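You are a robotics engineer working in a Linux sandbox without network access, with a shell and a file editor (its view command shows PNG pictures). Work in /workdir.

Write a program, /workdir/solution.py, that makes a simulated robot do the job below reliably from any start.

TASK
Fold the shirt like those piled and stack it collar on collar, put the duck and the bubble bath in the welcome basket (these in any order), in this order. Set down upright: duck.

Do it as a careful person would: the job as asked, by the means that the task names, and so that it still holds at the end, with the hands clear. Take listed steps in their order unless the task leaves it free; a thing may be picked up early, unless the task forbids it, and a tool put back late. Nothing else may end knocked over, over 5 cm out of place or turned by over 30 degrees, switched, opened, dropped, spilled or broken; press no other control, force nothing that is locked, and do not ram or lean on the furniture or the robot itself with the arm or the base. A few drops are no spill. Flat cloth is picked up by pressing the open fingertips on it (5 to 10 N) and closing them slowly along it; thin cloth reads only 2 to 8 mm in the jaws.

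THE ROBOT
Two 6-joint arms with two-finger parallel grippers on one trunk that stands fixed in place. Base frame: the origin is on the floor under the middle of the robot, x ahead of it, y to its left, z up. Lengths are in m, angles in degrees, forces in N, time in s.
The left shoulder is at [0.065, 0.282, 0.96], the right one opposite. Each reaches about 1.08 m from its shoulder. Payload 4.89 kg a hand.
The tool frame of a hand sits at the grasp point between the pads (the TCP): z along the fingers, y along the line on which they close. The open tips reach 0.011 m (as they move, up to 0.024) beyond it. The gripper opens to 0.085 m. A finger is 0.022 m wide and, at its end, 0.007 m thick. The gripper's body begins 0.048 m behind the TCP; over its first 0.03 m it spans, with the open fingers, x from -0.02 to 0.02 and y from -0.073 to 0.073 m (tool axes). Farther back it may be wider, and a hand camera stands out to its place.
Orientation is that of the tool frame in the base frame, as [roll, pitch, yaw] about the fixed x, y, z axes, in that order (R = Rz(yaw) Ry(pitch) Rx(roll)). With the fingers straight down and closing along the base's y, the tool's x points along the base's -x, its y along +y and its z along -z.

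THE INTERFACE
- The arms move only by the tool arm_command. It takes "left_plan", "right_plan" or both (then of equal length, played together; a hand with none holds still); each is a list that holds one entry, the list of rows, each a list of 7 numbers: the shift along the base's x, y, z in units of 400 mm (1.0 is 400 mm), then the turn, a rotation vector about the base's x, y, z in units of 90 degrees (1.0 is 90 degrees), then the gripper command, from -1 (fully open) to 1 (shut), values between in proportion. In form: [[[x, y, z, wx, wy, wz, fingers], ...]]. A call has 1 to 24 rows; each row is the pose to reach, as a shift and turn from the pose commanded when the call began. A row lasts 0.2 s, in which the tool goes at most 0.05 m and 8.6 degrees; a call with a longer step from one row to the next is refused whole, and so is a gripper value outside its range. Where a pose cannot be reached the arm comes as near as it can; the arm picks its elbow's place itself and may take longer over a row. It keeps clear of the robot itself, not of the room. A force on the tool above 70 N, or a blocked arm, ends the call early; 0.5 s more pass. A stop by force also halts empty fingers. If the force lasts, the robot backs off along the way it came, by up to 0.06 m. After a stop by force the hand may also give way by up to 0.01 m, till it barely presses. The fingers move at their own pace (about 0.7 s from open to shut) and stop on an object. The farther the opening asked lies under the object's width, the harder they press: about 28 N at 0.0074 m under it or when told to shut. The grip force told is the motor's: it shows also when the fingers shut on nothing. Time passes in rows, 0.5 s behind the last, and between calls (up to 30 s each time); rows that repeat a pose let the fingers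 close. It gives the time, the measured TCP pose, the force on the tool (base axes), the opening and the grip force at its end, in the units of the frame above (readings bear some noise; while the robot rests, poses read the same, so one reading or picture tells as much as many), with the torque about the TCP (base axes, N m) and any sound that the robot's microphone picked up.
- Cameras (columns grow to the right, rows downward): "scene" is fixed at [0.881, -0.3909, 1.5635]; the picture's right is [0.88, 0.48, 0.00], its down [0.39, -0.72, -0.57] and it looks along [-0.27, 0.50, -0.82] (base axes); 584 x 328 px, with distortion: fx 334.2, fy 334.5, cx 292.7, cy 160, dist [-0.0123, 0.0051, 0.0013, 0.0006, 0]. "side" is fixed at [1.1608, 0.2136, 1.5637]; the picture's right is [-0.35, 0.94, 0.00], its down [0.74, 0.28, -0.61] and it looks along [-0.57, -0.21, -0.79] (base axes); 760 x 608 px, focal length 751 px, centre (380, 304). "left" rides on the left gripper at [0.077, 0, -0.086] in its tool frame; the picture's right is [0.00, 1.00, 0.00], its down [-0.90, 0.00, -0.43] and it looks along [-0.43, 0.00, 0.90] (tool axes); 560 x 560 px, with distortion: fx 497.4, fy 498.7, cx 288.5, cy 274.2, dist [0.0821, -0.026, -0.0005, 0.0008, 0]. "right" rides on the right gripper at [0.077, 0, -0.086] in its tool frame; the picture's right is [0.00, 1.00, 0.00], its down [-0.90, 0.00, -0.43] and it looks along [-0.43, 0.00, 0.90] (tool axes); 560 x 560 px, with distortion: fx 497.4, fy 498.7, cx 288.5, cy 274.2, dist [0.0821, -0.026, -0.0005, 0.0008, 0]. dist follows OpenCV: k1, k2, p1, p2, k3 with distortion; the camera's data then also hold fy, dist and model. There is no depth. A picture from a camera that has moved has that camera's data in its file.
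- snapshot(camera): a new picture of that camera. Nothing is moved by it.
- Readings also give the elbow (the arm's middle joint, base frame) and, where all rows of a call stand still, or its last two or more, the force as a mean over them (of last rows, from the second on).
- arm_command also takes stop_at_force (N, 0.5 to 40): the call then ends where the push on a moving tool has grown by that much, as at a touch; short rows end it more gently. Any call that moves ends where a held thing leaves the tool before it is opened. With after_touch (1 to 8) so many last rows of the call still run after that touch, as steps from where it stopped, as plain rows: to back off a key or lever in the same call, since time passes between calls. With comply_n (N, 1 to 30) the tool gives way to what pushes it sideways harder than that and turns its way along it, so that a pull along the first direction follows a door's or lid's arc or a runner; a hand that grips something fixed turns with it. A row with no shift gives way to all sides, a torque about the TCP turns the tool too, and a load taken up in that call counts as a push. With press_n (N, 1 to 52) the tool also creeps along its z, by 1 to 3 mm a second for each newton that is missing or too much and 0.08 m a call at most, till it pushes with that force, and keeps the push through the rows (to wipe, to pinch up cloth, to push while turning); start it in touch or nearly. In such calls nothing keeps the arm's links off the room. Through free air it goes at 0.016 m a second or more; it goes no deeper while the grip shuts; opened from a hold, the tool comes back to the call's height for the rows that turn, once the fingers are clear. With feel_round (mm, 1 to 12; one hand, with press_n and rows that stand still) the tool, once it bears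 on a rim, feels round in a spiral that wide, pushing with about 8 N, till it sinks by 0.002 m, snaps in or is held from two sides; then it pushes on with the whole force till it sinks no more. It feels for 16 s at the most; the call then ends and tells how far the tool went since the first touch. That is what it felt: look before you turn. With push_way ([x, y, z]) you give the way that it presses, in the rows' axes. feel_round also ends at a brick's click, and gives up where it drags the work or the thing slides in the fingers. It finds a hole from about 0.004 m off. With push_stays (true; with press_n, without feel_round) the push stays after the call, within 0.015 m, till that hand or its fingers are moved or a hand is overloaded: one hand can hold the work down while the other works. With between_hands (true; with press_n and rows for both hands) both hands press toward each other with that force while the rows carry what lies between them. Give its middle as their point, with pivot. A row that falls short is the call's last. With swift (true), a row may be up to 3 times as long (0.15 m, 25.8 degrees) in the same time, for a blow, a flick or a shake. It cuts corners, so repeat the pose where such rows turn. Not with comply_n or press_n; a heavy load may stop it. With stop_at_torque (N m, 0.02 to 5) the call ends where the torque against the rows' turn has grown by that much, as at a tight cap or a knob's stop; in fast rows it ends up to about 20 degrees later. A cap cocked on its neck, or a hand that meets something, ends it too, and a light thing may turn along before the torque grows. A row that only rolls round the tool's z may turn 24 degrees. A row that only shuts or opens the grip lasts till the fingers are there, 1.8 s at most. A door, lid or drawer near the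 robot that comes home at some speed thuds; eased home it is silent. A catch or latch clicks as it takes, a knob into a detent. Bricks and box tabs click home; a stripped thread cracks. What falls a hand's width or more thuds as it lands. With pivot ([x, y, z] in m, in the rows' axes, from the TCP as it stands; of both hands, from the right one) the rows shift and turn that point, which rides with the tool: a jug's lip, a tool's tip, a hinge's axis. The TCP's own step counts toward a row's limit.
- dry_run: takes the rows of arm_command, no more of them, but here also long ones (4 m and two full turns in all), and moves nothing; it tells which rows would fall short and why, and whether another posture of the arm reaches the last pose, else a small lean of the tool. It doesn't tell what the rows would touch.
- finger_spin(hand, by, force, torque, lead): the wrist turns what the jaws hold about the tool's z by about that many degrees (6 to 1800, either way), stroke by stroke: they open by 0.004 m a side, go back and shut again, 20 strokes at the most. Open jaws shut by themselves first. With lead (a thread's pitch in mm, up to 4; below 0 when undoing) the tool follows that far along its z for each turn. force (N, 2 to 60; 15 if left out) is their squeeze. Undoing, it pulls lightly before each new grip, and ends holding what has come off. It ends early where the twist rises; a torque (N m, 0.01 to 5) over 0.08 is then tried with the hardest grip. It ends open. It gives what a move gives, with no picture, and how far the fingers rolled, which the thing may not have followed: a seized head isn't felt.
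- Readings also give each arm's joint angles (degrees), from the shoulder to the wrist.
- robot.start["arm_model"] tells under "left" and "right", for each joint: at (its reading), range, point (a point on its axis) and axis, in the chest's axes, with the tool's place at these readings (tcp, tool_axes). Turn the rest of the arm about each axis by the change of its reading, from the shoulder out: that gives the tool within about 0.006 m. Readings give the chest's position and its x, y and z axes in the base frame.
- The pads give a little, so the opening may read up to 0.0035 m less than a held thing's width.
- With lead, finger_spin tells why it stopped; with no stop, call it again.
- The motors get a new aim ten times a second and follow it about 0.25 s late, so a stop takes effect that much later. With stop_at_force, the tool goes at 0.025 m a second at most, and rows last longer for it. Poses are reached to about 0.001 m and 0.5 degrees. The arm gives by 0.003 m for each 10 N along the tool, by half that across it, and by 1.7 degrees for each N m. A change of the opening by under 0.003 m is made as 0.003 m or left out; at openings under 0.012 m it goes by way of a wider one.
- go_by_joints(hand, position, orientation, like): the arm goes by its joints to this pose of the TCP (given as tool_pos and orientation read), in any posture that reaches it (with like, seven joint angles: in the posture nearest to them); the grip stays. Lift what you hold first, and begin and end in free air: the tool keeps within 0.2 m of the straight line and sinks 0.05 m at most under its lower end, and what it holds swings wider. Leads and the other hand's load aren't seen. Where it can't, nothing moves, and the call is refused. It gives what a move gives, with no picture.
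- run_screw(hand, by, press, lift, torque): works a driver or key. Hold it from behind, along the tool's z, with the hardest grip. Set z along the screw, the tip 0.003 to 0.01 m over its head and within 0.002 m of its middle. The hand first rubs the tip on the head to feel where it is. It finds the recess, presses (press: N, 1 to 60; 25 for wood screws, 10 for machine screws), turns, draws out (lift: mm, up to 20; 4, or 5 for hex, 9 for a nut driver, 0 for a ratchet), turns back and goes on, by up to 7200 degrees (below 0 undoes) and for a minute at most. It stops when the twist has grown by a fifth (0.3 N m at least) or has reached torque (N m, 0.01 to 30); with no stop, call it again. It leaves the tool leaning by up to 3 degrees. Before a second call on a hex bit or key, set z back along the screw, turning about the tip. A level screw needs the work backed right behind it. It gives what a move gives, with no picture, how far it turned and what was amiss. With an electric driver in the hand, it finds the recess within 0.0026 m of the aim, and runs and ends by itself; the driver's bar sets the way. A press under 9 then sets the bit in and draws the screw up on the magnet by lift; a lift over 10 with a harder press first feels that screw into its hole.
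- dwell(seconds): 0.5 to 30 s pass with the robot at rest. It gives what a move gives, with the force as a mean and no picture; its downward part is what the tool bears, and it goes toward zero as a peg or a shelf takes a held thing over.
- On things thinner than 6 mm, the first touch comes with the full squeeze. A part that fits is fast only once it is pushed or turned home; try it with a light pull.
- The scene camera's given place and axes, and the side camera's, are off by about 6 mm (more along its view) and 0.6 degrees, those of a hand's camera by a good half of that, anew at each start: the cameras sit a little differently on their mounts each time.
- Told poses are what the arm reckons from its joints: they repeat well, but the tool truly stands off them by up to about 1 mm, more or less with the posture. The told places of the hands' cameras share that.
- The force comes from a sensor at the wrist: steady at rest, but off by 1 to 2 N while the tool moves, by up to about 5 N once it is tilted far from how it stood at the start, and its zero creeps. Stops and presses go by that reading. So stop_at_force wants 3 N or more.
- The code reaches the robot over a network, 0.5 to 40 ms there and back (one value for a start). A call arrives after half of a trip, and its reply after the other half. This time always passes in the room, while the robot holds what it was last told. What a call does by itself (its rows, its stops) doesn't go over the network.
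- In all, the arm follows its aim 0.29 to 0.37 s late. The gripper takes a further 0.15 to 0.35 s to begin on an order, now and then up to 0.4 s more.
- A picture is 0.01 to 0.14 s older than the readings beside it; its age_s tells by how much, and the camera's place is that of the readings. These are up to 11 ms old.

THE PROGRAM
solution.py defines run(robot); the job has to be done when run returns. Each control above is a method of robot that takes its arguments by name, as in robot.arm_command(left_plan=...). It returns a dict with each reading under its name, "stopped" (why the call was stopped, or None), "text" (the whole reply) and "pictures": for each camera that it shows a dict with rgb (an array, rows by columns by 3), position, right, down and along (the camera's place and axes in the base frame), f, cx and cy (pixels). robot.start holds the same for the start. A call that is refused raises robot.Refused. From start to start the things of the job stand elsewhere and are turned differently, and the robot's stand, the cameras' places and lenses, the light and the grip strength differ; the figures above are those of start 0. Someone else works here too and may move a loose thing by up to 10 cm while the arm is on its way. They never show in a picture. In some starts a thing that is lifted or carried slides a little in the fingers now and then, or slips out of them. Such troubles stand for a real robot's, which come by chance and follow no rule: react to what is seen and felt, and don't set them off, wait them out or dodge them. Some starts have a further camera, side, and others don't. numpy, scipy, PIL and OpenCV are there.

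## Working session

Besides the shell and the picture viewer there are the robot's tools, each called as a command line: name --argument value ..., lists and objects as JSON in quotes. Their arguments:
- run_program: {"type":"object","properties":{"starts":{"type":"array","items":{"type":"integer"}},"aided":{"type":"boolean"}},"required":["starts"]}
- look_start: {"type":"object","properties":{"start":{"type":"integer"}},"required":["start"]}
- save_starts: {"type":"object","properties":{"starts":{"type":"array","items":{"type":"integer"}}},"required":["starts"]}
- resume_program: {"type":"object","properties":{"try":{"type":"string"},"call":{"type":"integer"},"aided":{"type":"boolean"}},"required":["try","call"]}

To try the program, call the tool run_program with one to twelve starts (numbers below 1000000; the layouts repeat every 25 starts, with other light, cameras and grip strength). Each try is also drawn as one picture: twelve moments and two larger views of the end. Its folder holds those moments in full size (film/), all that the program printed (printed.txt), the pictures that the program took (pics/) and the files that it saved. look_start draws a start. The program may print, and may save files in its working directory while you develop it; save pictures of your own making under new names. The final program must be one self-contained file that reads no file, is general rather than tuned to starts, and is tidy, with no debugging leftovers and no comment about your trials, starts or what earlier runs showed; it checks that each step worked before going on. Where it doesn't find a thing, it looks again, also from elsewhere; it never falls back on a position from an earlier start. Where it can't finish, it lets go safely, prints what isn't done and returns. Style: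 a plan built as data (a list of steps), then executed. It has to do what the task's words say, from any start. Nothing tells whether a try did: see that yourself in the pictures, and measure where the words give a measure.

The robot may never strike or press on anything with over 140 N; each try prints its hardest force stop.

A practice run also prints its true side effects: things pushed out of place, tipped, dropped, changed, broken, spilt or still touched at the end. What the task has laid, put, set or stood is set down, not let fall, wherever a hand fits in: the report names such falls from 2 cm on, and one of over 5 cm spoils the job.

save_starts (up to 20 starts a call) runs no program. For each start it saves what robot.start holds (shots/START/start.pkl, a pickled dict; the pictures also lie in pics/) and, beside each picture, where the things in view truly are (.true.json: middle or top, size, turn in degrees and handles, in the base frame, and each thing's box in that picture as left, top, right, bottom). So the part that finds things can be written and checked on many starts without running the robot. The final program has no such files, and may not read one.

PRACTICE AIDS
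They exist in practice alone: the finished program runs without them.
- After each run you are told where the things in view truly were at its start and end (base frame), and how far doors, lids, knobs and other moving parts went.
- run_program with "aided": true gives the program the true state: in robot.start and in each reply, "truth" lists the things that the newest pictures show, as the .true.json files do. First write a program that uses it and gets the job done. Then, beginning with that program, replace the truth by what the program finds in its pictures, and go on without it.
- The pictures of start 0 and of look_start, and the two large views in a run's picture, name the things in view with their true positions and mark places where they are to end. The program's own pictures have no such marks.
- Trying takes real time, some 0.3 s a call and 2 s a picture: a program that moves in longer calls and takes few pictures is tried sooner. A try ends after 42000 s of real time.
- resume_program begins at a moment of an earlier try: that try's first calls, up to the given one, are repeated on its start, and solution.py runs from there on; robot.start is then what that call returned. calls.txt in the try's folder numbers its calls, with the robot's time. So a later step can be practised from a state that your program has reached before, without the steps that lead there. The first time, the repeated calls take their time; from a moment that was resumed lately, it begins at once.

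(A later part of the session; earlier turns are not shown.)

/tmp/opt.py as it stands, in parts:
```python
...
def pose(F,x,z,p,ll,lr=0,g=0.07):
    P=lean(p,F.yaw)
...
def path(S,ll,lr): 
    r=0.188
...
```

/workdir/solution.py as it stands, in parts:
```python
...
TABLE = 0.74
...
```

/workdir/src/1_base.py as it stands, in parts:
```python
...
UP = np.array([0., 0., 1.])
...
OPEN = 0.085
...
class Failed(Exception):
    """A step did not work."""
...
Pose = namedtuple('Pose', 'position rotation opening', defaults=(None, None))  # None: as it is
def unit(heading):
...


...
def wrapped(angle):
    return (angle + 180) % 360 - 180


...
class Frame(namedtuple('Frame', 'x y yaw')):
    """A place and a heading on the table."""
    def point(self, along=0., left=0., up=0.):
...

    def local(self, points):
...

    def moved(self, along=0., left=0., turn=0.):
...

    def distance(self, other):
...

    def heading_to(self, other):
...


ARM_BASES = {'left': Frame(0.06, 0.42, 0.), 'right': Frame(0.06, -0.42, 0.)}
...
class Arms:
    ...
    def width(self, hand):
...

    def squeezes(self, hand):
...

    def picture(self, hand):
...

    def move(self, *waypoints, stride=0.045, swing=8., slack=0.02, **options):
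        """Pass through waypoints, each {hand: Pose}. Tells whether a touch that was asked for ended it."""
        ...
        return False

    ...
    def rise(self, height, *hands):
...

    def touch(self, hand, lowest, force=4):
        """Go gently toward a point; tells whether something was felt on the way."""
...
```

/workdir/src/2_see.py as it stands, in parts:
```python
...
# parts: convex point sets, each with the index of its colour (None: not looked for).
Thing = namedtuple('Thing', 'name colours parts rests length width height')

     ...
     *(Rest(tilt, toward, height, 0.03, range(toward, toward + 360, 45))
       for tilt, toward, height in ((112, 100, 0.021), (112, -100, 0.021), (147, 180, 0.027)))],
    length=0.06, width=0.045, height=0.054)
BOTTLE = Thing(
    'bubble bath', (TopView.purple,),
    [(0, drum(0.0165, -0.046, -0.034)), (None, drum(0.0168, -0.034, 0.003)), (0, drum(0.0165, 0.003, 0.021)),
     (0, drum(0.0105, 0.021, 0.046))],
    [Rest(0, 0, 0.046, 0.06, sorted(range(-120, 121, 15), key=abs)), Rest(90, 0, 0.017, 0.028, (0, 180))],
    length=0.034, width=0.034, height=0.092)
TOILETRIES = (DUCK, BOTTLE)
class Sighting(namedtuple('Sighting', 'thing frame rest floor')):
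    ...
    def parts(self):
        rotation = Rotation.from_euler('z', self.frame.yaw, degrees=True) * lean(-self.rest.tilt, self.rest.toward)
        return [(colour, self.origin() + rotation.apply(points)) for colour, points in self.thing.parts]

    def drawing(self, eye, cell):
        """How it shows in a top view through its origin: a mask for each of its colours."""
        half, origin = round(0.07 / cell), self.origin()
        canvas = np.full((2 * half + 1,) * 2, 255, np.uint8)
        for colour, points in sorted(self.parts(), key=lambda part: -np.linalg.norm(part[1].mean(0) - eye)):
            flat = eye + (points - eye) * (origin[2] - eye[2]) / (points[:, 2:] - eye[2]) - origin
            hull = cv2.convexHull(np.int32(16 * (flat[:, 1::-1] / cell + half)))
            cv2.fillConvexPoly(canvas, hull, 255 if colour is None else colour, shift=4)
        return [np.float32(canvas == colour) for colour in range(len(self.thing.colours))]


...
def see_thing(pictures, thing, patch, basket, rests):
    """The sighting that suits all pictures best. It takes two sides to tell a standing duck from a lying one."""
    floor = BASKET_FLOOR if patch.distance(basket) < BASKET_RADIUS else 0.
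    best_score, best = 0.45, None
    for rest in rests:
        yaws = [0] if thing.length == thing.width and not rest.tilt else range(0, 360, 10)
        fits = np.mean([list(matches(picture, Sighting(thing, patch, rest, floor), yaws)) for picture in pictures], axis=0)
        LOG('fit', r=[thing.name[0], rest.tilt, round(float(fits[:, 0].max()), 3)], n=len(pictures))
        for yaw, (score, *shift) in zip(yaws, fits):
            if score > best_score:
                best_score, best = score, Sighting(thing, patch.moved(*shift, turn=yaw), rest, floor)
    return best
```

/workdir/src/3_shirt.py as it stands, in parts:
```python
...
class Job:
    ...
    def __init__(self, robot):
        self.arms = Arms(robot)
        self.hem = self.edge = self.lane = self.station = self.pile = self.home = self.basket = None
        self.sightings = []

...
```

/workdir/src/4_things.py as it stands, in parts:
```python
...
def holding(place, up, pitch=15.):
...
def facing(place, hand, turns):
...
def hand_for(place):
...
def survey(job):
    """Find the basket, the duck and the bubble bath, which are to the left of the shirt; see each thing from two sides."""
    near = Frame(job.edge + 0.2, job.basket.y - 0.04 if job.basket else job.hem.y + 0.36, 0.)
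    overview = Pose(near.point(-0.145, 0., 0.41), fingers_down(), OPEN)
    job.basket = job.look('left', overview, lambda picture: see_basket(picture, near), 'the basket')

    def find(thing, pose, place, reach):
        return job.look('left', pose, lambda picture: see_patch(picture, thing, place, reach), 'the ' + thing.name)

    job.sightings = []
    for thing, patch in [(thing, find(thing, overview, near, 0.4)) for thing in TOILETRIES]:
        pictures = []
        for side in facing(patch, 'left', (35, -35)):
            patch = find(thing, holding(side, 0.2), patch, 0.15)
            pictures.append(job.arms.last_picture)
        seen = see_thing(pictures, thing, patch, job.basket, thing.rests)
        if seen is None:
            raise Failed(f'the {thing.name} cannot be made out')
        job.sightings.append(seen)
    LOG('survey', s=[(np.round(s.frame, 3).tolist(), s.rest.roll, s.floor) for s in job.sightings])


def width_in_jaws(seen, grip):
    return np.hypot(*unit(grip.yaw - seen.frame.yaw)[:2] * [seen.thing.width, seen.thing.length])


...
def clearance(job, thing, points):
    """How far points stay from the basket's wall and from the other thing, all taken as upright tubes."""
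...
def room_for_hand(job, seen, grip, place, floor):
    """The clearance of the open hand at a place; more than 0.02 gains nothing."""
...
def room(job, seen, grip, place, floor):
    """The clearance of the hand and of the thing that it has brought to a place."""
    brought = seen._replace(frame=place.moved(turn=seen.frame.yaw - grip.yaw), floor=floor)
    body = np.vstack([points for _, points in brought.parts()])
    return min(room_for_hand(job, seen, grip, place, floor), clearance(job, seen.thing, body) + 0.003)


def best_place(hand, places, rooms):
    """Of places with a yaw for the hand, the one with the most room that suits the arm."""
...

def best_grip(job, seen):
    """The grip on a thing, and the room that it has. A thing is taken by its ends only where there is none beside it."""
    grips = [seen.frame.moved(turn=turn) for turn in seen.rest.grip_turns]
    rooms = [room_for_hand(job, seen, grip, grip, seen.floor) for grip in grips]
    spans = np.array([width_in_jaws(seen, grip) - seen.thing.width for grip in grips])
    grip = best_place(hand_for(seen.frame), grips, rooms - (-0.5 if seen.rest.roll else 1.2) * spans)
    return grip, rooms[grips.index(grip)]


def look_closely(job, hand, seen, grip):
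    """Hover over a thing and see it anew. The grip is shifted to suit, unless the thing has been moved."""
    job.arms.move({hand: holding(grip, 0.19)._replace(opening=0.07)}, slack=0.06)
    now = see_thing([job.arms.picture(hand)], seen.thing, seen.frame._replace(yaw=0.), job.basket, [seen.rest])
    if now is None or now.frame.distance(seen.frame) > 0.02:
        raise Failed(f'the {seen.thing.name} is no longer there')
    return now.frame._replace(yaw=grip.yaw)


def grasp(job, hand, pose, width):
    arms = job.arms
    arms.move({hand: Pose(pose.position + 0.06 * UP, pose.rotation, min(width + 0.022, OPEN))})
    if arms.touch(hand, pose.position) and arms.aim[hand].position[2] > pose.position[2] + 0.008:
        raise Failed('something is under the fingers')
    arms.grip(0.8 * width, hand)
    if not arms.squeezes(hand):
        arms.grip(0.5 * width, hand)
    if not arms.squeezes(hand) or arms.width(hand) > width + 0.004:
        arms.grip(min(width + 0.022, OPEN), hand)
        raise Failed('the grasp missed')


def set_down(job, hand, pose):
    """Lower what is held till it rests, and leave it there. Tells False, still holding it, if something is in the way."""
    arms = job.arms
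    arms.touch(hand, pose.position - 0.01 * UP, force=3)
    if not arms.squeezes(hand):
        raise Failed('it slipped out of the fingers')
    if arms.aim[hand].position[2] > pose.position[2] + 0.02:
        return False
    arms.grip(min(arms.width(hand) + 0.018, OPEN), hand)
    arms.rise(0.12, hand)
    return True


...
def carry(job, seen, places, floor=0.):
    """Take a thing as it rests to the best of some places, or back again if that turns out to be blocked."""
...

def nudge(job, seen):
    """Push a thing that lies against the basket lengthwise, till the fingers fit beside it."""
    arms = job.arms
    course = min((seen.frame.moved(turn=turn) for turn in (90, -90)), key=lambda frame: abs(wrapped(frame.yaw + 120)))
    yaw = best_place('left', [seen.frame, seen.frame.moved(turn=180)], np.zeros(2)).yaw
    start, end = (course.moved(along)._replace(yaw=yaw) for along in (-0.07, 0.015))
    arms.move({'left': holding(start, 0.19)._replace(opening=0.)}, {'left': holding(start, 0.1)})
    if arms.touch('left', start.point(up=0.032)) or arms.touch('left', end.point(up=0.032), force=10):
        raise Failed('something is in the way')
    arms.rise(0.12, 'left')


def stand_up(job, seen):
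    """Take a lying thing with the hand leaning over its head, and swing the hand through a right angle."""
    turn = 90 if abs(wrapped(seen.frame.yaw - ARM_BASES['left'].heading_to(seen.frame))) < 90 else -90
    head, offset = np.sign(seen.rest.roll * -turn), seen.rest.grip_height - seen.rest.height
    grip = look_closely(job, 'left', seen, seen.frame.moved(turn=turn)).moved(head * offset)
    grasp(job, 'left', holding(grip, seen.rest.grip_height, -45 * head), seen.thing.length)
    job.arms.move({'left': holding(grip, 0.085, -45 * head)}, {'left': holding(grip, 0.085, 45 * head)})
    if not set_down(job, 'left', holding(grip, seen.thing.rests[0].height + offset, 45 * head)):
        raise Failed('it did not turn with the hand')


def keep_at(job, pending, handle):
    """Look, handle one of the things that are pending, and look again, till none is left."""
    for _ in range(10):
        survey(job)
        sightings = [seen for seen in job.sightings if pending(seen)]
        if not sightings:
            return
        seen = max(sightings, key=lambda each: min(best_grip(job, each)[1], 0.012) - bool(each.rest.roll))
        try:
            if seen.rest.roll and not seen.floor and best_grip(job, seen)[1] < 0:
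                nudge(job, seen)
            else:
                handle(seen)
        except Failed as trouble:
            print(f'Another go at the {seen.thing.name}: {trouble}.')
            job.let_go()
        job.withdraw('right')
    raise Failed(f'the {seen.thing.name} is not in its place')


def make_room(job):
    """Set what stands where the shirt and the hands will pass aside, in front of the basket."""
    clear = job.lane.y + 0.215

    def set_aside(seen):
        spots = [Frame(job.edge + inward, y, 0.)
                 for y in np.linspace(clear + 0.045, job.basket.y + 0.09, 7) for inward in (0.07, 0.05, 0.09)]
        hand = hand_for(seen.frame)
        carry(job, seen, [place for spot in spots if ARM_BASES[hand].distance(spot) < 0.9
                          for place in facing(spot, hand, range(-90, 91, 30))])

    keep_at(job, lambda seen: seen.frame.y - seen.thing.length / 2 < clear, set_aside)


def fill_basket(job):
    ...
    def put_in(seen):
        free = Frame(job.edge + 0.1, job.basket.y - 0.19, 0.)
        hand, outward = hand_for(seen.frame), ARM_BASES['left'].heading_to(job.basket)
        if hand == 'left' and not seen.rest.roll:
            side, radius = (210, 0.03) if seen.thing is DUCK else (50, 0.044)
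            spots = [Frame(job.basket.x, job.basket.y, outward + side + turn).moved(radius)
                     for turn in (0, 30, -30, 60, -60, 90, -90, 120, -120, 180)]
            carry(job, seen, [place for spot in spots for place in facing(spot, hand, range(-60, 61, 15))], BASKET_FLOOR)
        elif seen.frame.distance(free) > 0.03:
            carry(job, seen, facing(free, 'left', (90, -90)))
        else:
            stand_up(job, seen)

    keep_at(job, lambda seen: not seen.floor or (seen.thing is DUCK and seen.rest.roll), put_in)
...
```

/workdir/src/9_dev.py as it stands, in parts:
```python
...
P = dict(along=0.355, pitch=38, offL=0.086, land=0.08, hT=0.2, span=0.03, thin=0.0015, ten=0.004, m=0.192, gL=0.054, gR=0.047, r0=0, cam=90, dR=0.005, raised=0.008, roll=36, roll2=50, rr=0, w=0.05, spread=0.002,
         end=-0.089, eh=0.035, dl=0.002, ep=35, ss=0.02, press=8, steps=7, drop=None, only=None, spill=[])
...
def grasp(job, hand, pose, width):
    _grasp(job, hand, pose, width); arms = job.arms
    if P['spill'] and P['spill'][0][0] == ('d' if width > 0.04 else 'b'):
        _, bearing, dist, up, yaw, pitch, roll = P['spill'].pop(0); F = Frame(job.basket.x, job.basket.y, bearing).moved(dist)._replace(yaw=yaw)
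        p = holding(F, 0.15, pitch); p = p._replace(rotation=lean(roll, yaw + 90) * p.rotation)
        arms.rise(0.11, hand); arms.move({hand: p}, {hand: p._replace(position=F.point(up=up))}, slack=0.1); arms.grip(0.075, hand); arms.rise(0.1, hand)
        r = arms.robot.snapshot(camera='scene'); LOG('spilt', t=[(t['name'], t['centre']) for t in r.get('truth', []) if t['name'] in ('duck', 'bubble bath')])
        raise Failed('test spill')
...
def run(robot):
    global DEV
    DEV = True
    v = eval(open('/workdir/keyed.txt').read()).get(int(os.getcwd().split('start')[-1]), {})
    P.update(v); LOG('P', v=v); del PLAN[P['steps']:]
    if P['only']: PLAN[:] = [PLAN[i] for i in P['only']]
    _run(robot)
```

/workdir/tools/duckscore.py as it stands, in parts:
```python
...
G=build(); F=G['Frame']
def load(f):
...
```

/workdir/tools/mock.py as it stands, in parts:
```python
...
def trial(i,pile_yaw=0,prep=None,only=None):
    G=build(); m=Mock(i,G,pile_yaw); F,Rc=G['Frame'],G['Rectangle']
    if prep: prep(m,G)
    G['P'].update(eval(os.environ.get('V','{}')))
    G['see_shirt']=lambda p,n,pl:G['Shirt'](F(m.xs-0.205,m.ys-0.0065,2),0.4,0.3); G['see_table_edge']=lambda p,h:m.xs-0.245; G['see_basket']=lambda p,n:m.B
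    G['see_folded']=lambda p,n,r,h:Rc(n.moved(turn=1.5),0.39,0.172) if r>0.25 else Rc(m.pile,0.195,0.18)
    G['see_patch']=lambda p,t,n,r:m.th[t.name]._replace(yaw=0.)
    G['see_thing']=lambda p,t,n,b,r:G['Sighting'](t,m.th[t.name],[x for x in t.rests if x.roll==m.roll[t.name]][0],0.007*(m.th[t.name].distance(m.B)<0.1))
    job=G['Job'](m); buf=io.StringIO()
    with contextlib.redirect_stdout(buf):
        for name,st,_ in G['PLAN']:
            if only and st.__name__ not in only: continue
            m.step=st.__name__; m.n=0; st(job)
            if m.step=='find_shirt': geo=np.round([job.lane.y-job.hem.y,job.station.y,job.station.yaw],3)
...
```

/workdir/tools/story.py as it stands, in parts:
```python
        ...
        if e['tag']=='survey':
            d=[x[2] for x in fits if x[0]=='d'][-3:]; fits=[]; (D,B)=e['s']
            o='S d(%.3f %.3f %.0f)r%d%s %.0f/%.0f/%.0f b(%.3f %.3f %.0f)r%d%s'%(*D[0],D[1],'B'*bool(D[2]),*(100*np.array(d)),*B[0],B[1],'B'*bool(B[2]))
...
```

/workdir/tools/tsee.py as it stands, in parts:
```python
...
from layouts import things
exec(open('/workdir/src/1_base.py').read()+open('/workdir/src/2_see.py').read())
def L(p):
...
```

```bash
cd /workdir && python3 - <<'E'
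s=open('src/2_see.py').read()
s=s.replace("""for tilt, toward, height in ((112, 100, 0.021), (112, -100, 0.021), (147, 180, 0.027)))],""","""for tilt, toward, height in ((112, 100, 0.021), (112, -100, 0.021), (65, 75, 0.022), (65, -75, 0.022), (147, 180, 0.027)))],""")
s=s.replace("""        for yaw, (score, *shift) in zip(yaws, fits):
            if score > best_score:""","""        for yaw, score, shift in zip(yaws, fits[:, 0] + (0 if rest.tilt else 0.02), fits[:, 1:]):
            if score > best_score:""")
s=s.replace("""    def drawing(self, eye, cell):""","""    def points(self):
        return np.vstack([points for _, points in self.parts()])

    def drawing(self, eye, cell):""")
s=s.replace("Thing = namedtuple('Thing', 'name colours parts rests length width height')","Thing = namedtuple('Thing', 'name colours parts rests height')")
s=s.replace("length=0.06, width=0.045, height=0.054)","height=0.054)").replace("length=0.034, width=0.034, height=0.092)","height=0.092)")
s=s.replace("yaws = [0] if thing.length == thing.width and not rest.tilt else range(0, 360, 10)","yaws = [0] if thing is BOTTLE and not rest.tilt else range(0, 360, 10)")
open('src/2_see.py','w').write(s)

s=open('src/4_things.py').read()
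s=s.replace("rest.roll","rest.tilt")
def sub(a,b):
    global s
    assert a in s, a
    s=s.replace(a,b)
sub("""    return np.hypot(*unit(grip.yaw - seen.frame.yaw)[:2] * [seen.thing.width, seen.thing.length])
""","""    return np.ptp(grip.local(seen.points())[:, 1])
""")
sub("""    body = np.vstack([points for _, points in brought.parts()])
    return min(room_for_hand(job, seen, grip, place, floor), clearance(job, seen.thing, body) + 0.003)
""","""    return min(room_for_hand(job, seen, grip, place, floor), clearance(job, seen.thing, brought.points()) + 0.003)
""")
i,j=s.index("def best_grip"),s.index("def set_down")
s=s[:i]+'''def best_grip(job, seen):
    """The grip on a thing, and the room that it has. Narrow grips are preferred, and those not yet tried."""
    grips = [seen.frame.moved(turn=turn) for turn in seen.rest.grip_turns]
    rooms = [room_for_hand(job, seen, grip, grip, seen.floor) for grip in grips]
    flaws = [(0.2 if seen.rest.tilt else 1.) * width_in_jaws(seen, grip)
             + 0.01 * sum(grip.distance(tried) < 0.015 and abs(wrapped(grip.yaw - tried.yaw)) < 20 for tried in job.grips)
             for grip in grips]
    grip = best_place(hand_for(seen.frame), grips, np.subtract(rooms, flaws))
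    return grip, rooms[grips.index(grip)]


def look_closely(job, hand, seen, grip):
    """Hover over a thing and see it anew. The grip is centred on it, unless it has been moved."""
    job.grips.append(grip)
    job.arms.move({hand: holding(grip, 0.19)._replace(opening=0.07)}, slack=0.06)
    now = see_thing([job.arms.picture(hand)], seen.thing, seen.frame._replace(yaw=0.), job.basket, [seen.rest])
    if now is None or now.frame.distance(seen.frame) > 0.02:
        raise Failed(f'the {seen.thing.name} is no longer there')
    grip = now.frame._replace(yaw=grip.yaw)
    across = grip.local(now.points())[:, 1]
    return grip.moved(0., (across.min() + across.max()) / 2)


def grasp(job, hand, pose, width):
    arms, wide = job.arms, min(width + 0.022, OPEN)
    arms.move({hand: Pose(pose.position + 0.06 * UP, pose.rotation, wide)})
    if arms.touch(hand, pose.position) and arms.aim[hand].position[2] > pose.position[2] + 0.008:
        raise Failed('something is under the fingers')
    arms.grip(0.8 * width, hand)
    if not arms.squeezes(hand):
        arms.grip(0.5 * width, hand)
    if not arms.squeezes(hand) or arms.width(hand) > 1.12 * width:
        arms.grip(wide, hand)
        raise Failed('the grasp missed')


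'''+s[j:]
i,j=s.index("def nudge"),s.index("def keep_at")
s=s[:i]+'''def nudge(job, seen):
    """Push a thing that lies against the basket along the basket's side, till the fingers fit round it."""
    arms = job.arms
    axis = seen.frame if seen.thing is BOTTLE else seen.frame._replace(yaw=job.basket.heading_to(seen.frame) + 90)
    course = min(axis, axis.moved(turn=180), key=lambda frame: abs(wrapped(frame.yaw + 120)))
    yaw = best_place('left', [course.moved(turn=turn) for turn in (90, -90)], np.zeros(2)).yaw
    start, end = (course.moved(along)._replace(yaw=yaw) for along in (-0.07, 0.025))
    arms.move({'left': holding(start, 0.19)._replace(opening=0.)}, {'left': holding(start, 0.1)})
    if arms.touch('left', start.point(up=0.032)) or arms.touch('left', end.point(up=0.032), force=10):
        raise Failed('something is in the way')
    arms.rise(0.12, 'left')


def stand_up(job, seen):
    """Take a lying thing with the hand leaning over its head, and swing the hand over to the other side."""
    lying = seen.frame.moved(turn=seen.rest.toward)
    head = 1 if wrapped(lying.yaw - ARM_BASES['left'].heading_to(lying)) > 0 else -1
    pitch, offset = head * min(seen.rest.tilt, 90) / 2, seen.rest.grip_height - seen.rest.height
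    grip = look_closely(job, 'left', seen, lying.moved(turn=90 - 90 * head)).moved(head * offset)
    grasp(job, 'left', holding(grip, seen.rest.grip_height, -pitch), width_in_jaws(seen, grip))
    job.arms.move({'left': holding(grip, 0.09, -pitch)}, {'left': holding(grip, 0.09, pitch)})
    if not set_down(job, 'left', holding(grip, seen.thing.rests[0].height + offset, pitch)):
        raise Failed('it did not turn with the hand')


'''+s[j:]
sub("for _ in range(10):\n        survey","for _ in range(9):\n        survey")
sub("seen.frame.y - seen.thing.length / 2 < clear","seen.points()[:, 1].min() < clear")
sub("free = Frame(job.edge + 0.1, job.basket.y - 0.19, 0.)","free = Frame(job.edge + 0.08, max(job.basket.y - 0.19, -0.06), 0.)")
sub("""        elif seen.frame.distance(free) > 0.03:
            carry(job, seen, facing(free, 'left', (90, -90)))
        else:
            stand_up(job, seen)
""","""        elif seen.rest.tilt and seen.frame.distance(free) < 0.04:
            stand_up(job, seen)
        else:
            turn = best_grip(job, seen)[0].yaw - seen.frame.yaw - seen.rest.toward
            carry(job, seen, facing(free, 'left', (turn + 90, turn - 90)))
""")
open('src/4_things.py','w').write(s)
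s=open('src/3_shirt.py').read()
s=s.replace("self.sightings = []","self.sightings, self.grips = [], []")
open('src/3_shirt.py','w').write(s)
s=open('tools/mock.py').read()
s=s.replace("[x for x in t.rests if x.roll==m.roll[t.name]][0]","t.rests[m.roll[t.name]]")
open('tools/mock.py','w').write(s)
s=open('tools/story.py').read()
s=s.replace("[-3:]; fits=[]","[-6:]; d=[d[0],max(d[1:3]),max(d[3:])]; fits=[]")
open('tools/story.py','w').write(s)
E
SELF=0.02 OMP_NUM_THREADS=1 timeout 550 python3 tools/mock.py 2>&1 | tail -30 | cut -d']' -f2
cat > /tmp/fit4.py <<'E'
import sys,glob; sys.path.insert(0,'/workdir/tools')
from duckscore import *
D=G['DUCK']
def pics(r,x,y,t0,t1):
    calls=[l.split() for l in open(f'runs/{r}/calls.txt') if l[0].isdigit()]; T={int(c[0]):float(c[1]) for c in calls}; o=[]
    for f in sorted(glob.glob(f'runs/{r}/pics/*_left.png')):
        k=int(f.split('/')[-1].split('_')[0])
        if t0<T.get(k,0)<=t1:
            p=load(f); a=np.array(p['along']); P=np.array(p['position']); n=P[:2]+0.097*a[:2]/np.linalg.norm(a[:2])
            if P[2]<1.1 and np.hypot(n[0]-x,n[1]-y)<0.04: o.append(p)
    return o[:2]
for r in sorted(glob.glob('runs/032*')):
    t=0; done=[]; o=[]
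    for l in open(r+'/log.jsonl'):
        e=json.loads(l)
        if e['tag']=='c': t=e['t']
        if e['tag']=='survey':
            (x,y,yaw),roll,fl=e['s'][0]
            if any(np.hypot(x-a,y-b)<0.015 for a,b in done): continue
            done.append((x,y)); ps=pics(r[5:],x,y,t-12,t)
            if len(ps)<2: continue
            sc=[100*np.mean([list(G['matches'](p,G['Sighting'](D,F(x,y,0),rest,fl),range(0,360,10))) for p in ps],0)[:,0].max() for rest in D.rests]
            o.append('%s%s %.0f/%.0f/%.0f/%.0f'%('L' if roll else 'U','b'*bool(fl),sc[0],max(sc[1:3]),max(sc[3:5]),sc[5]))
    print(r[-4:],*o,sep='  ')
E
OMP_NUM_THREADS=1 timeout 400 python3 /tmp/fit4.py
```

```text
 dL dL bL  rows 720 
 dL bL  rows 694 
 bL bL dL  rows 778 thing 5@fill_basket:30
 bL dL bL  rows 758 reachr -2@fetch_pile:2
 bL bL dL  rows 741 thing 5@fill_basket:30
 dL dL bL  rows 742 
 dL dL bL  rows 759 reachr -4@fetch_pile:2
 dL dL bL  rows 729 
 bL dL bL  rows 714 
 bR dL bL  rows 778 reachr -2@fetch_pile:2
 dL bL  rows 659 
 dL dL bL  rows 764 
 bL dL  rows 644 thing 5@fill_basket:30
 bL dL bL  rows 773 
 bL dL bL  rows 715 
 bL dL  rows 660 basket 5@fill_basket:26 thing 5@fill_basket:30 reachr -1@return_pile:6
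 dL bL  rows 632 reachr 7@fold_sides:8
 bL dL bL  rows 747 
 dL bL  rows 640 
 dL bL  rows 644 
 dL bL  rows 676 
 dR dL bL  rows 801 reachr -4@return_pile:6
 bR dL bL  rows 761 
 dL bL  rows 668 
 bR dL bL  rows 778 reachr -4@fetch_pile:2
3100  U 88/82/80/83
3101  U 90/84/81/83
3102  U 92/85/82/86
3103  U 92/84/81/84
3104  U 90/82/79/83  L 83/92/86/87
3107  U 92/80/81/84
3110  U 93/83/82/85
3112  U 93/80/81/83  Lb 89/89/85/85
3115  U 93/85/81/84  U 77/91/88/81
3116  U 91/81/80/81
3118  U 94/83/82/85
3119  U 92/79/80/83  L 79/84/92/81
```

```bash
cd /workdir && python3 - <<'E'
s=open('src/9_dev.py').read()
s=s.replace("arms.rise(0.11, hand); arms.move({hand: p}, {hand: p._replace(position=F.point(up=up))}, slack=0.1); arms.grip(0.075, hand); arms.rise(0.1, hand)",
"arms.rise(0.13, hand); arms.move({hand: p}, slack=0.2); arms.move({hand: Pose(np.append(arms.aim[hand].position[:2], TABLE + up))}, slack=0.2, stride=0.005, stop_at_force=4); arms.grip(0.075, hand); arms.move({hand: Pose(arms.aim[hand].position + [-0.02, 0, 0.1])}, slack=0.2)")
s=s.replace("p = holding(F, 0.15, pitch)","p = holding(F, 0.19, pitch)")
open('src/9_dev.py','w').write(s)
K={
3127:[('b',215,0.135,0.05,-55,70,0)],
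3129:[('d',180,0.105,0.09,0,15,50)],
3137:[('d',160,0.04,0.08,0,15,-60)],
3140:[('d',225,0.135,0.05,45,15,-60)],
3143:[('b',200,0.125,0.05,-70,70,0)],
3144:[('d',200,0.09,0.1,0,60,0)],
3132:[('d',215,0.19,0.09,0,15,60)],
3138:[('d',215,0.19,0.09,0,70,0)],
3139:[('d',180,0.07,0.1,0,15,50)],
3145:[('b',180,0.06,0.15,0,15,0)],
3146:[('d',180,0.1,0.11,0,15,0)],
3148:[('b',200,0.1,0.14,0,15,0)],
}
open('keyed.txt','w').write(repr({k:dict(only=[0,6],spill=v) for k,v in K.items()}))
E
cat src/*.py > solution.py; python3 -c "import solution"
```

```text
(no output)
```

run_program --starts '[3127,3129,3137,3140,3143,3144,3132,3138,3139,3145,3146,3148]' --aided true

```text
start 3127: the program ran to its end; ended at 281 s after 187 calls; force stops 0; side effects: none; picture: runs/033_start3127/film.png
truly, at the start (base frame, m): blue sleep shirt middle [0.895, -0.335, 0.742], its own corners (two of the hem, then the upper outer ends) [[0.685, -0.191, 0.742], [0.695, -0.492, 0.743], [1.004, -0.561, 0.743], [0.988, -0.101, 0.743]], the middle of its top edge [1.075, -0.329, 0.742], 100% lying open; duck middle [0.739, 0.105, 0.767], turned 159.0 degrees; welcome basket top [0.9, 0.065, 0.747], turned 0.0 degrees; bubble bath middle [0.756, -0.046, 0.786], turned 45.0 degrees
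truly, at the end (base frame, m): blue sleep shirt middle [0.898, -0.339, 0.743], its own corners (two of the hem, then the upper outer ends) [[0.696, -0.187, 0.742], [0.695, -0.489, 0.742], [1.003, -0.562, 0.742], [0.985, -0.116, 0.742]], the middle of its top edge [1.078, -0.337, 0.742], 100% lying open; duck middle [0.913, 0.04, 0.774], turned 35.0 degrees; welcome basket top [0.9, 0.065, 0.747], turned 0.0 degrees; bubble bath middle [0.875, 0.104, 0.793], turned 51.0 degrees
Another go at the bubble bath: test spill.
Another go at the bubble bath: a hand fell 0.060 m short of its goal.
The shirt is on its pile; the duck and the bubble bath stand in the basket.

start 3129: the program ran to its end; ended at 105 s after 99 calls; force stops 0; side effects: bath duck on the floor; bath duck was dropped, not set down; picture: runs/033_start3129/film.png
truly, at the start (base frame, m): blue sleep shirt middle [0.845, -0.185, 0.742], its own corners (two of the hem, then the upper outer ends) [[0.635, -0.041, 0.742], [0.645, -0.342, 0.743], [0.954, -0.411, 0.743], [0.938, 0.049, 0.743]], the middle of its top edge [1.025, -0.179, 0.742], 100% lying open; duck middle [0.687, 0.175, 0.767], turned -14.0 degrees; welcome basket top [0.85, 0.215, 0.747], turned 0.0 degrees; bubble bath middle [0.836, 0.065, 0.786], turned 2.0 degrees; welcome basket middle [0.85, 0.215, 0.775], turned 0.0 degrees
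truly, at the end (base frame, m): blue sleep shirt middle [0.845, -0.185, 0.742], its own corners (two of the hem, then the upper outer ends) [[0.635, -0.041, 0.742], [0.645, -0.342, 0.743], [0.954, -0.411, 0.743], [0.938, 0.049, 0.743]], the middle of its top edge [1.025, -0.179, 0.742], 100% lying open; duck middle [0.882, 0.625, 0.018], turned -30.0 degrees; welcome basket top [0.85, 0.214, 0.747], turned 1.0 degrees; bubble bath middle [0.836, 0.065, 0.786], turned 2.0 degrees
Another go at the duck: test spill.
Could not stand the duck and the bubble bath in the basket: the duck is nowhere to be seen.
Could not stand the duck and the bubble bath in the basket: the duck is nowhere to be seen.
Could not stand the duck and the bubble bath in the basket: the duck is nowhere to be seen.
Could not stand the duck and the bubble bath in the basket: the duck is nowhere to be seen.
Could not stand the duck and the bubble bath in the basket: the duck is nowhere to be seen.
Not done: stand the duck and the bubble bath in the basket.

start 3137: the program ran to its end; ended at 93 s after 72 calls; force stops 0; side effects: bath duck was dropped, not set down; duck was let fall 7 cm into its place; picture: runs/033_start3137/film.png
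truly, at the start (base frame, m): blue sleep shirt middle [0.845, -0.185, 0.742], its own corners (two of the hem, then the upper outer ends) [[0.635, -0.041, 0.742], [0.645, -0.342, 0.743], [0.954, -0.411, 0.743], [0.938, 0.049, 0.743]], the middle of its top edge [1.025, -0.179, 0.742], 100% lying open; duck middle [0.663, 0.242, 0.767], turned 98.0 degrees; welcome basket top [0.85, 0.215, 0.747], turned 0.0 degrees; bubble bath middle [0.642, 0.161, 0.786], turned 108.0 degrees; welcome basket middle [0.85, 0.215, 0.775], turned 0.0 degrees
truly, at the end (base frame, m): blue sleep shirt middle [0.845, -0.185, 0.742], its own corners (two of the hem, then the upper outer ends) [[0.635, -0.041, 0.742], [0.645, -0.342, 0.743], [0.954, -0.411, 0.743], [0.938, 0.049, 0.743]], the middle of its top edge [1.025, -0.179, 0.742], 100% lying open; duck middle [0.903, 0.222, 0.774], turned 34.0 degrees; welcome basket top [0.85, 0.215, 0.747], turned 0.0 degrees; bubble bath middle [0.83, 0.254, 0.793], turned 63.0 degrees
Another go at the duck: test spill.
The shirt is on its pile; the duck and the bubble bath stand in the basket.

start 3140: the program ran to its end; ended at 244 s after 196 calls; force stops 0; side effects: bath duck on the floor; picture: runs/033_start3140/film.png
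truly, at the start (base frame, m): blue sleep shirt middle [0.895, -0.185, 0.742], its own corners (two of the hem, then the upper outer ends) [[0.685, -0.041, 0.742], [0.695, -0.342, 0.743], [1.004, -0.411, 0.743], [0.988, 0.049, 0.743]], the middle of its top edge [1.075, -0.179, 0.742], 100% lying open; duck middle [0.745, 0.24, 0.767], turned 178.0 degrees; welcome basket top [0.9, 0.215, 0.747], turned 0.0 degrees; bubble bath middle [0.721, 0.131, 0.786], turned 128.0 degrees; welcome basket middle [0.9, 0.215, 0.775], turned 0.0 degrees
truly, at the end (base frame, m): blue sleep shirt middle [0.895, -0.185, 0.742], its own corners (two of the hem, then the upper outer ends) [[0.685, -0.041, 0.742], [0.695, -0.342, 0.743], [1.004, -0.411, 0.743], [0.988, 0.049, 0.743]], the middle of its top edge [1.075, -0.179, 0.742], 100% lying open; duck middle [0.215, 0.441, 0.027], turned 126.0 degrees; welcome basket top [0.9, 0.215, 0.747], turned 0.0 degrees; bubble bath middle [0.877, 0.248, 0.793], turned 70.0 degrees
Another go at the duck: test spill.
Could not stand the duck and the bubble bath in the basket: the duck is nowhere to be seen.
Could not stand the duck and the bubble bath in the basket: the duck is nowhere to be seen.
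Could not stand the duck and the bubble bath in the basket: the duck is nowhere to be seen.
Could not stand the duck and the bubble bath in the basket: the duck is nowhere to be seen.
Could not stand the duck and the bubble bath in the basket: the duck is nowhere to be seen.
Not done: stand the duck and the bubble bath in the basket.

start 3143: the program ran to its end; ended at 238 s after 165 calls; force stops 0; side effects: none; picture: runs/033_start3143/film.png
truly, at the start (base frame, m): blue sleep shirt middle [0.845, -0.185, 0.742], its own corners (two of the hem, then the upper outer ends) [[0.635, -0.041, 0.742], [0.645, -0.342, 0.743], [0.954, -0.411, 0.743], [0.938, 0.049, 0.743]], the middle of its top edge [1.025, -0.179, 0.742], 100% lying open; duck middle [0.683, 0.263, 0.767], turned 123.0 degrees; welcome basket top [0.85, 0.215, 0.747], turned 0.0 degrees; bubble bath middle [0.689, 0.096, 0.786], turned -93.0 degrees; welcome basket middle [0.85, 0.215, 0.775], turned 0.0 degrees
truly, at the end (base frame, m): blue sleep shirt middle [0.845, -0.185, 0.742], its own corners (two of the hem, then the upper outer ends) [[0.635, -0.041, 0.742], [0.645, -0.342, 0.743], [0.954, -0.411, 0.743], [0.938, 0.049, 0.743]], the middle of its top edge [1.025, -0.179, 0.742], 100% lying open; duck middle [0.884, 0.195, 0.774], turned 46.0 degrees; welcome basket top [0.865, 0.223, 0.747], turned -1.0 degrees; bubble bath middle [0.835, 0.253, 0.793], turned 81.0 degrees
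Another go at the bubble bath: test spill.
The shirt is on its pile; the duck and the bubble bath stand in the basket.

start 3144: the program ran to its end; ended at 269 s after 193 calls; force stops 0; side effects: none; picture: runs/033_start3144/film.png
truly, at the start (base frame, m): blue sleep shirt middle [0.845, -0.185, 0.742], its own corners (two of the hem, then the upper outer ends) [[0.635, -0.041, 0.742], [0.645, -0.342, 0.743], [0.954, -0.411, 0.743], [0.938, 0.049, 0.743]], the middle of its top edge [1.025, -0.179, 0.742], 100% lying open; duck middle [0.694, 0.272, 0.767], turned 102.0 degrees; welcome basket top [0.85, 0.215, 0.747], turned 0.0 degrees; bubble bath middle [0.656, 0.198, 0.786], turned 6.0 degrees
truly, at the end (base frame, m): blue sleep shirt middle [0.845, -0.185, 0.742], its own corners (two of the hem, then the upper outer ends) [[0.635, -0.041, 0.742], [0.645, -0.342, 0.743], [0.954, -0.411, 0.743], [0.938, 0.049, 0.743]], the middle of its top edge [1.025, -0.179, 0.742], 100% lying open; duck middle [0.819, 0.208, 0.774], turned -103.0 degrees; welcome basket top [0.849, 0.215, 0.747], turned 0.0 degrees; bubble bath middle [0.885, 0.24, 0.793], turned 40.0 degrees
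Another go at the duck: test spill.
The shirt is on its pile; the duck and the bubble bath stand in the basket.

start 3132: the program ran to its end; ended at 200 s after 145 calls; force stops 0; side effects: none; picture: runs/033_start3132/film.png
truly, at the start (base frame, m): blue sleep shirt middle [0.845, -0.135, 0.742], its own corners (two of the hem, then the upper outer ends) [[0.635, 0.009, 0.742], [0.645, -0.292, 0.743], [0.954, -0.361, 0.743], [0.938, 0.099, 0.743]], the middle of its top edge [1.025, -0.129, 0.742], 100% lying open; duck middle [0.663, 0.054, 0.767], turned 88.0 degrees; welcome basket top [0.85, 0.265, 0.747], turned 0.0 degrees; bubble bath middle [0.698, 0.345, 0.786], turned 85.0 degrees; welcome basket middle [0.85, 0.265, 0.775], turned 0.0 degrees; folded blue sleep shirt middle [0.813, -0.5, 0.77], turned -71.0 degrees
truly, at the end (base frame, m): blue sleep shirt middle [0.845, -0.135, 0.742], its own corners (two of the hem, then the upper outer ends) [[0.635, 0.009, 0.742], [0.645, -0.292, 0.743], [0.954, -0.361, 0.743], [0.938, 0.099, 0.743]], the middle of its top edge [1.025, -0.129, 0.742], 100% lying open; duck middle [0.88, 0.245, 0.774], turned 83.0 degrees; welcome basket top [0.851, 0.265, 0.747], turned 0.0 degrees; bubble bath middle [0.83, 0.301, 0.793], turned 30.0 degrees
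Another go at the duck: test spill.
The shirt is on its pile; the duck and the bubble bath stand in the basket.

start 3138: the program ran to its end; ended at 728 s after 509 calls; force stops 0; side effects: none; picture: runs/033_start3138/film.png
truly, at the start (base frame, m): blue sleep shirt middle [0.895, -0.335, 0.742], its own corners (two of the hem, then the upper outer ends) [[0.685, -0.191, 0.742], [0.695, -0.492, 0.743], [1.004, -0.561, 0.743], [0.988, -0.101, 0.743]], the middle of its top edge [1.075, -0.329, 0.742], 100% lying open; duck middle [0.658, 0.085, 0.767], turned -153.0 degrees; welcome basket top [0.9, 0.065, 0.747], turned 0.0 degrees; bubble bath middle [0.725, -0.05, 0.786], turned -5.0 degrees
truly, at the end (base frame, m): blue sleep shirt middle [0.895, -0.335, 0.742], its own corners (two of the hem, then the upper outer ends) [[0.685, -0.191, 0.742], [0.695, -0.492, 0.743], [1.004, -0.561, 0.743], [0.988, -0.101, 0.743]], the middle of its top edge [1.075, -0.329, 0.742], 100% lying open; duck middle [0.934, 0.038, 0.774], turned -113.0 degrees; welcome basket top [0.912, 0.063, 0.747], turned 1.0 degrees; bubble bath middle [0.895, 0.098, 0.793], turned -70.0 degrees
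Another go at the duck: test spill.
Another go at the duck: something is under the fingers.
Another go at the duck: a hand fell 0.134 m short of its goal.
Another go at the duck: a hand fell 0.134 m short of its goal.
Another go at the duck: a hand fell 0.135 m short of its goal.
Another go at the duck: a hand fell 0.135 m short of its goal.
Another go at the duck: a hand fell 0.134 m short of its goal.
Another go at the duck: a hand fell 0.136 m short of its goal.
Could not stand the duck and the bubble bath in the basket: the duck is not in its place.
Another go at the duck: a hand fell 0.136 m short of its goal.
Another go at the duck: a hand fell 0.135 m short of its goal.
Another go at the duck: a hand fell 0.136 m short of its goal.
Another go at the duck: a hand fell 0.135 m short of its goal.
Another go at the duck: something is under the fingers.
Another go at the duck: a hand fell 0.137 m short of its goal.
Another go at the duck: something is under the fingers.
Another go at the duck: a hand fell 0.134 m short of its goal.
Another go at the duck: a hand fell 0.137 m short of its goal.
Could not stand the duck and the bubble bath in the basket: the duck is not in its place.
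Another go at the duck: a hand fell 0.070 m short of its goal.
The shirt is on its pile; the duck and the bubble bath stand in the basket.

start 3139: the program ran to its end; ended at 253 s after 169 calls; force stops 0; side effects: none; picture: runs/033_start3139/film.png
truly, at the start (base frame, m): blue sleep shirt middle [0.845, -0.185, 0.742], its own corners (two of the hem, then the upper outer ends) [[0.635, -0.041, 0.742], [0.645, -0.342, 0.743], [0.954, -0.411, 0.743], [0.938, 0.049, 0.743]], the middle of its top edge [1.025, -0.179, 0.742], 100% lying open; duck middle [0.685, 0.268, 0.767], turned -49.0 degrees; welcome basket top [0.85, 0.215, 0.747], turned 0.0 degrees; bubble bath middle [0.667, 0.0, 0.786], turned 15.0 degrees; welcome basket middle [0.85, 0.215, 0.775], turned 0.0 degrees; folded blue sleep shirt middle [0.77, -0.532, 0.77], turned -71.0 degrees; folded blue sleep shirt middle [0.777, -0.532, 0.75], turned -74.0 degrees
truly, at the end (base frame, m): blue sleep shirt middle [0.845, -0.185, 0.742], its own corners (two of the hem, then the upper outer ends) [[0.635, -0.041, 0.742], [0.645, -0.342, 0.743], [0.954, -0.411, 0.743], [0.938, 0.049, 0.743]], the middle of its top edge [1.025, -0.179, 0.742], 100% lying open; duck middle [0.876, 0.223, 0.774], turned -107.0 degrees; welcome basket top [0.849, 0.215, 0.747], turned 0.0 degrees; bubble bath middle [0.81, 0.188, 0.793], turned 42.0 degrees
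Another go at the duck: test spill.
The shirt is on its pile; the duck and the bubble bath stand in the basket.

start 3145: the program ran to its end; ended at 96 s after 72 calls; force stops 0; side effects: bubble bath was dropped, not set down; bubble bath was let fall 11 cm into its place; picture: runs/033_start3145/film.png
truly, at the start (base frame, m): blue sleep shirt middle [0.845, -0.335, 0.742], its own corners (two of the hem, then the upper outer ends) [[0.635, -0.191, 0.742], [0.645, -0.492, 0.743], [0.954, -0.561, 0.743], [0.938, -0.101, 0.743]], the middle of its top edge [1.025, -0.329, 0.742], 100% lying open; duck middle [0.663, 0.153, 0.767], turned -59.0 degrees; welcome basket top [0.85, 0.065, 0.747], turned 0.0 degrees; bubble bath middle [0.688, 0.037, 0.786], turned 165.0 degrees; welcome basket middle [0.85, 0.065, 0.775], turned 0.0 degrees; folded blue sleep shirt middle [0.764, -0.682, 0.77], turned -90.0 degrees; folded blue sleep shirt middle [0.771, -0.688, 0.75], turned -92.0 degrees
truly, at the end (base frame, m): blue sleep shirt middle [0.845, -0.335, 0.742], its own corners (two of the hem, then the upper outer ends) [[0.635, -0.191, 0.742], [0.645, -0.492, 0.743], [0.954, -0.561, 0.743], [0.938, -0.101, 0.743]], the middle of its top edge [1.025, -0.329, 0.742], 100% lying open; duck middle [0.889, 0.037, 0.774], turned -147.0 degrees; welcome basket top [0.846, 0.065, 0.747], turned 0.0 degrees; bubble bath middle [0.811, 0.065, 0.764], turned 75.0 degrees
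Another go at the bubble bath: test spill.
The shirt is on its pile; the duck and the bubble bath stand in the basket.

start 3146: the program ran to its end; ended at 106 s after 99 calls; force stops 0; side effects: bath duck on the floor; bath duck was dropped, not set down; picture: runs/033_start3146/film.png
truly, at the start (base frame, m): blue sleep shirt middle [0.895, -0.285, 0.742], its own corners (two of the hem, then the upper outer ends) [[0.685, -0.141, 0.742], [0.695, -0.442, 0.743], [1.004, -0.511, 0.743], [0.988, -0.051, 0.743]], the middle of its top edge [1.075, -0.279, 0.742], 100% lying open; duck middle [0.846, -0.077, 0.767], turned 127.0 degrees; welcome basket top [0.9, 0.115, 0.747], turned 0.0 degrees; bubble bath middle [0.748, 0.146, 0.786], turned 172.0 degrees; welcome basket middle [0.9, 0.115, 0.775], turned 0.0 degrees
truly, at the end (base frame, m): blue sleep shirt middle [0.895, -0.285, 0.742], its own corners (two of the hem, then the upper outer ends) [[0.685, -0.141, 0.742], [0.695, -0.442, 0.743], [1.004, -0.511, 0.743], [0.988, -0.051, 0.743]], the middle of its top edge [1.075, -0.279, 0.742], 100% lying open; duck middle [0.523, -0.251, 0.019], turned 41.0 degrees; welcome basket top [0.9, 0.115, 0.747], turned 0.0 degrees; bubble bath middle [0.748, 0.146, 0.786], turned 172.0 degrees
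Another go at the duck: test spill.
Could not stand the duck and the bubble bath in the basket: the duck is nowhere to be seen.
Could not stand the duck and the bubble bath in the basket: the duck is nowhere to be seen.
Could not stand the duck and the bubble bath in the basket: the duck is nowhere to be seen.
Could not stand the duck and the bubble bath in the basket: the duck is nowhere to be seen.
Could not stand the duck and the bubble bath in the basket: the duck is nowhere to be seen.
Not done: stand the duck and the bubble bath in the basket.

start 3148: the program ran to its end; ended at 202 s after 144 calls; force stops 0; side effects: none; picture: runs/033_start3148/film.png
truly, at the start (base frame, m): blue sleep shirt middle [0.895, -0.285, 0.742], its own corners (two of the hem, then the upper outer ends) [[0.685, -0.141, 0.742], [0.695, -0.442, 0.743], [1.004, -0.511, 0.743], [0.988, -0.051, 0.743]], the middle of its top edge [1.075, -0.279, 0.742], 100% lying open; duck middle [0.725, 0.205, 0.767], turned -166.0 degrees; welcome basket top [0.9, 0.115, 0.747], turned 0.0 degrees; bubble bath middle [0.732, 0.123, 0.786], turned -94.0 degrees; welcome basket middle [0.9, 0.115, 0.775], turned 0.0 degrees
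truly, at the end (base frame, m): blue sleep shirt middle [0.895, -0.285, 0.742], its own corners (two of the hem, then the upper outer ends) [[0.685, -0.141, 0.742], [0.695, -0.442, 0.743], [1.004, -0.511, 0.743], [0.988, -0.051, 0.743]], the middle of its top edge [1.075, -0.279, 0.742], 100% lying open; duck middle [0.92, 0.085, 0.774], turned -136.0 degrees; welcome basket top [0.9, 0.115, 0.747], turned 0.0 degrees; bubble bath middle [0.879, 0.147, 0.793], turned 144.0 degrees
Another go at the bubble bath: test spill.
The shirt is on its pile; the duck and the bubble bath stand in the basket.
```

```bash
cd /workdir && python3 tools/story.py 033_start3140,033_start3144,033_start3139,033_start3132,033_start3138 13 | cut -c1-80; python3 tools/story.py 033_start3127,033_start3143 14 | cut -c1-80 | sed 's/d(.*\/[0-9]* //'
```

```text
== 033_start3132
20 S d(0.664 0.052 0)r0 91/78/81 b(0.700 0.344 0)r0
28   grip 0.665 0.053 0.031 w65.3>44.9
39 spilt d 0.711 0.254 0.019 b 0.698 0.345 0.046
57 S d(0.712 0.241 350)r112 76/88/86 b(0.700 0.344 0)r0
66   grip 0.701 0.342 0.060 w55.1>32.6
91 S d(0.712 0.241 350)r112 78/92/89 b(0.832 0.301 0)r0B
100   grip 0.713 0.252 0.030 w75.5>56.8
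125 S d(0.671 0.065 320)r112 78/92/90 b(0.832 0.301 0)r0B
136   grip 0.678 0.078 0.030 w84.7>56.8
162 S d(0.688 0.083 350)r0 91/78/82 b(0.831 0.301 0)r0B
171   grip 0.688 0.083 0.031 w65.3>44.9
198 S d(0.883 0.244 350)r0B 87/77/80 b(0.832 0.301 0)r0B
== 033_start3138
21 S d(0.658 0.084 120)r0 91/84/83 b(0.725 -0.049 0)r0
29   grip 0.658 0.083 0.031 w67.1>44.9
41 spilt d 0.853 -0.048 0.017 b 0.725 -0.050 0.046
60 S d(0.846 -0.048 350)r0 87/82/88 b(0.724 -0.049 0)r0
71   grip 0.724 -0.050 0.060 w55.4>32.8
98 S d(0.846 -0.048 350)r0 86/83/88 b(0.884 0.101 0)r0B
129 S d(0.845 -0.047 180)r147 86/84/89 b(0.883 0.099 0)r0B
152 S d(0.845 -0.046 180)r147 87/86/89 b(0.883 0.099 0)r0B
175 S d(0.844 -0.046 180)r147 85/85/87 b(0.883 0.099 0)r0B
196 S d(0.845 -0.046 180)r147 86/83/88 b(0.883 0.099 0)r0B
219 S d(0.844 -0.046 180)r147 86/85/89 b(0.883 0.099 0)r0B
240 S d(0.844 -0.046 180)r147 86/84/90 b(0.883 0.099 0)r0B
276 S d(0.845 -0.046 180)r147 86/84/89 b(0.883 0.099 0)r0B
== 033_start3139
20 S d(0.689 0.268 220)r0 93/85/84 b(0.668 -0.001 0)r0
30   grip 0.688 0.271 0.031 w64.4>44.9
41 spilt d 0.840 0.248 0.024 b 0.667 0.000 0.046
57 S d(0.850 0.255 30)r147B 79/86/88 b(0.668 -0.000 0)r0
66   grip 0.669 -0.001 0.060 w55.2>32.9
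92 S d(0.850 0.256 30)r147B 80/86/88 b(0.811 0.188 0)r0B
104   grip 0.843 0.257 0.037 w75.9>51.3
136 S d(0.685 0.024 230)r147 83/89/89 b(0.812 0.189 0)r0B
148   grip 0.688 0.030 0.031 w64.4>43.7
175 S d(0.693 -0.008 190)r65 81/87/95 b(0.811 0.188 0)r0B
186   grip 0.691 -0.011 0.030 w83.3>57.5
213 S d(0.690 -0.021 190)r0 90/83/82 b(0.812 0.188 0)r0B
222   grip 0.690 -0.021 0.031 w66.7>44.9
== 033_start3140
20 S d(0.746 0.240 90)r0 92/86/84 b(0.720 0.132 0)r0
29   grip 0.721 0.132 0.060 w55.0>33.3
56 S d(0.746 0.240 90)r0 92/85/83 b(0.876 0.251 0)r0B
65   grip 0.745 0.239 0.031 w65.6>44.8
80 spilt d 0.836 0.032 0.019 b 0.877 0.248 0.053
99 S d(0.834 0.045 210)r65 80/89/90 b(0.876 0.251 0)r0B
109   grip 0.835 0.034 0.030 w76.2>57.6
133 S d(0.728 0.031 160)r65 79/88/91 b(0.876 0.250 0)r0B
144   grip 0.722 0.022 0.030 w83.2>57.0
170 S d(0.699 -0.006 150)r65 79/88/91 b(0.875 0.251 0)r0B
180   grip 0.692 -0.014 0.030 w83.2>57.0
== 033_start3144
21 S d(0.694 0.272 10)r0 92/79/84 b(0.655 0.199 0)r0
30   grip 0.695 0.272 0.031 w65.1>45.0
40 spilt d 0.794 0.233 0.026 b 0.656 0.198 0.046
58 S d(0.806 0.237 130)r65B 72/81/82 b(0.655 0.199 0)r0
67   grip 0.657 0.199 0.060 w55.2>32.9
92 S d(0.805 0.236 130)r65B 74/81/85 b(0.885 0.241 0)r0B
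100   grip 0.804 0.235 0.037 w70.1>45.0
126 S d(0.679 0.024 160)r65 79/89/91 b(0.885 0.242 0)r0B
136   grip 0.674 0.015 0.031 w84.0>57.3
162 S d(0.654 -0.020 130)r112 79/93/88 b(0.885 0.241 0)r0B
172   grip 0.648 -0.027 0.030 w75.3>42.5
195 S d(0.676 0.029 120)r112 78/92/87 b(0.886 0.241 0)r0B
205   grip 0.668 0.025 0.030 w84.0>57.7
== 033_start3127
22 S b(0.755 -0.044 0)r0
32   grip 0.755 -0.046 0.061 w55.3>33.3
44 spilt d 0.740 0.109 0.027 b 0.784 -0.002 0.016
62 S b(0.785 -0.000 130)r90
74   grip 0.739 0.107 0.031 w64.5>44.7
100 S b(0.785 -0.001 130)r90
130 S b(0.839 -0.065 130)r90
165 S b(0.911 -0.156 130)r90
206 S b(0.731 -0.064 230)r90
217   grip 0.724 -0.071 0.027 w55.3>32.5
241 S b(0.716 -0.077 0)r0
251   grip 0.715 -0.078 0.060 w54.8>32.0
277 S b(0.874 0.108 0)r0B
== 033_start3143
20 S b(0.687 0.098 0)r0
29   grip 0.681 0.262 0.031 w67.3>44.6
56 S b(0.687 0.098 0)r0
66   grip 0.687 0.097 0.060 w55.1>32.8
80 spilt d 0.884 0.195 0.034 b 0.728 0.166 0.017
99 S b(0.728 0.166 110)r90
128 S b(0.756 0.088 110)r90
137   grip 0.757 0.087 0.029 w55.1>32.4
161 S b(0.678 0.030 60)r90
173   grip 0.682 0.040 0.028 w56.9>32.4
199 S b(0.686 0.051 0)r0
209   grip 0.685 0.049 0.060 w55.1>32.8
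235 S b(0.833 0.255 0)r0B
```

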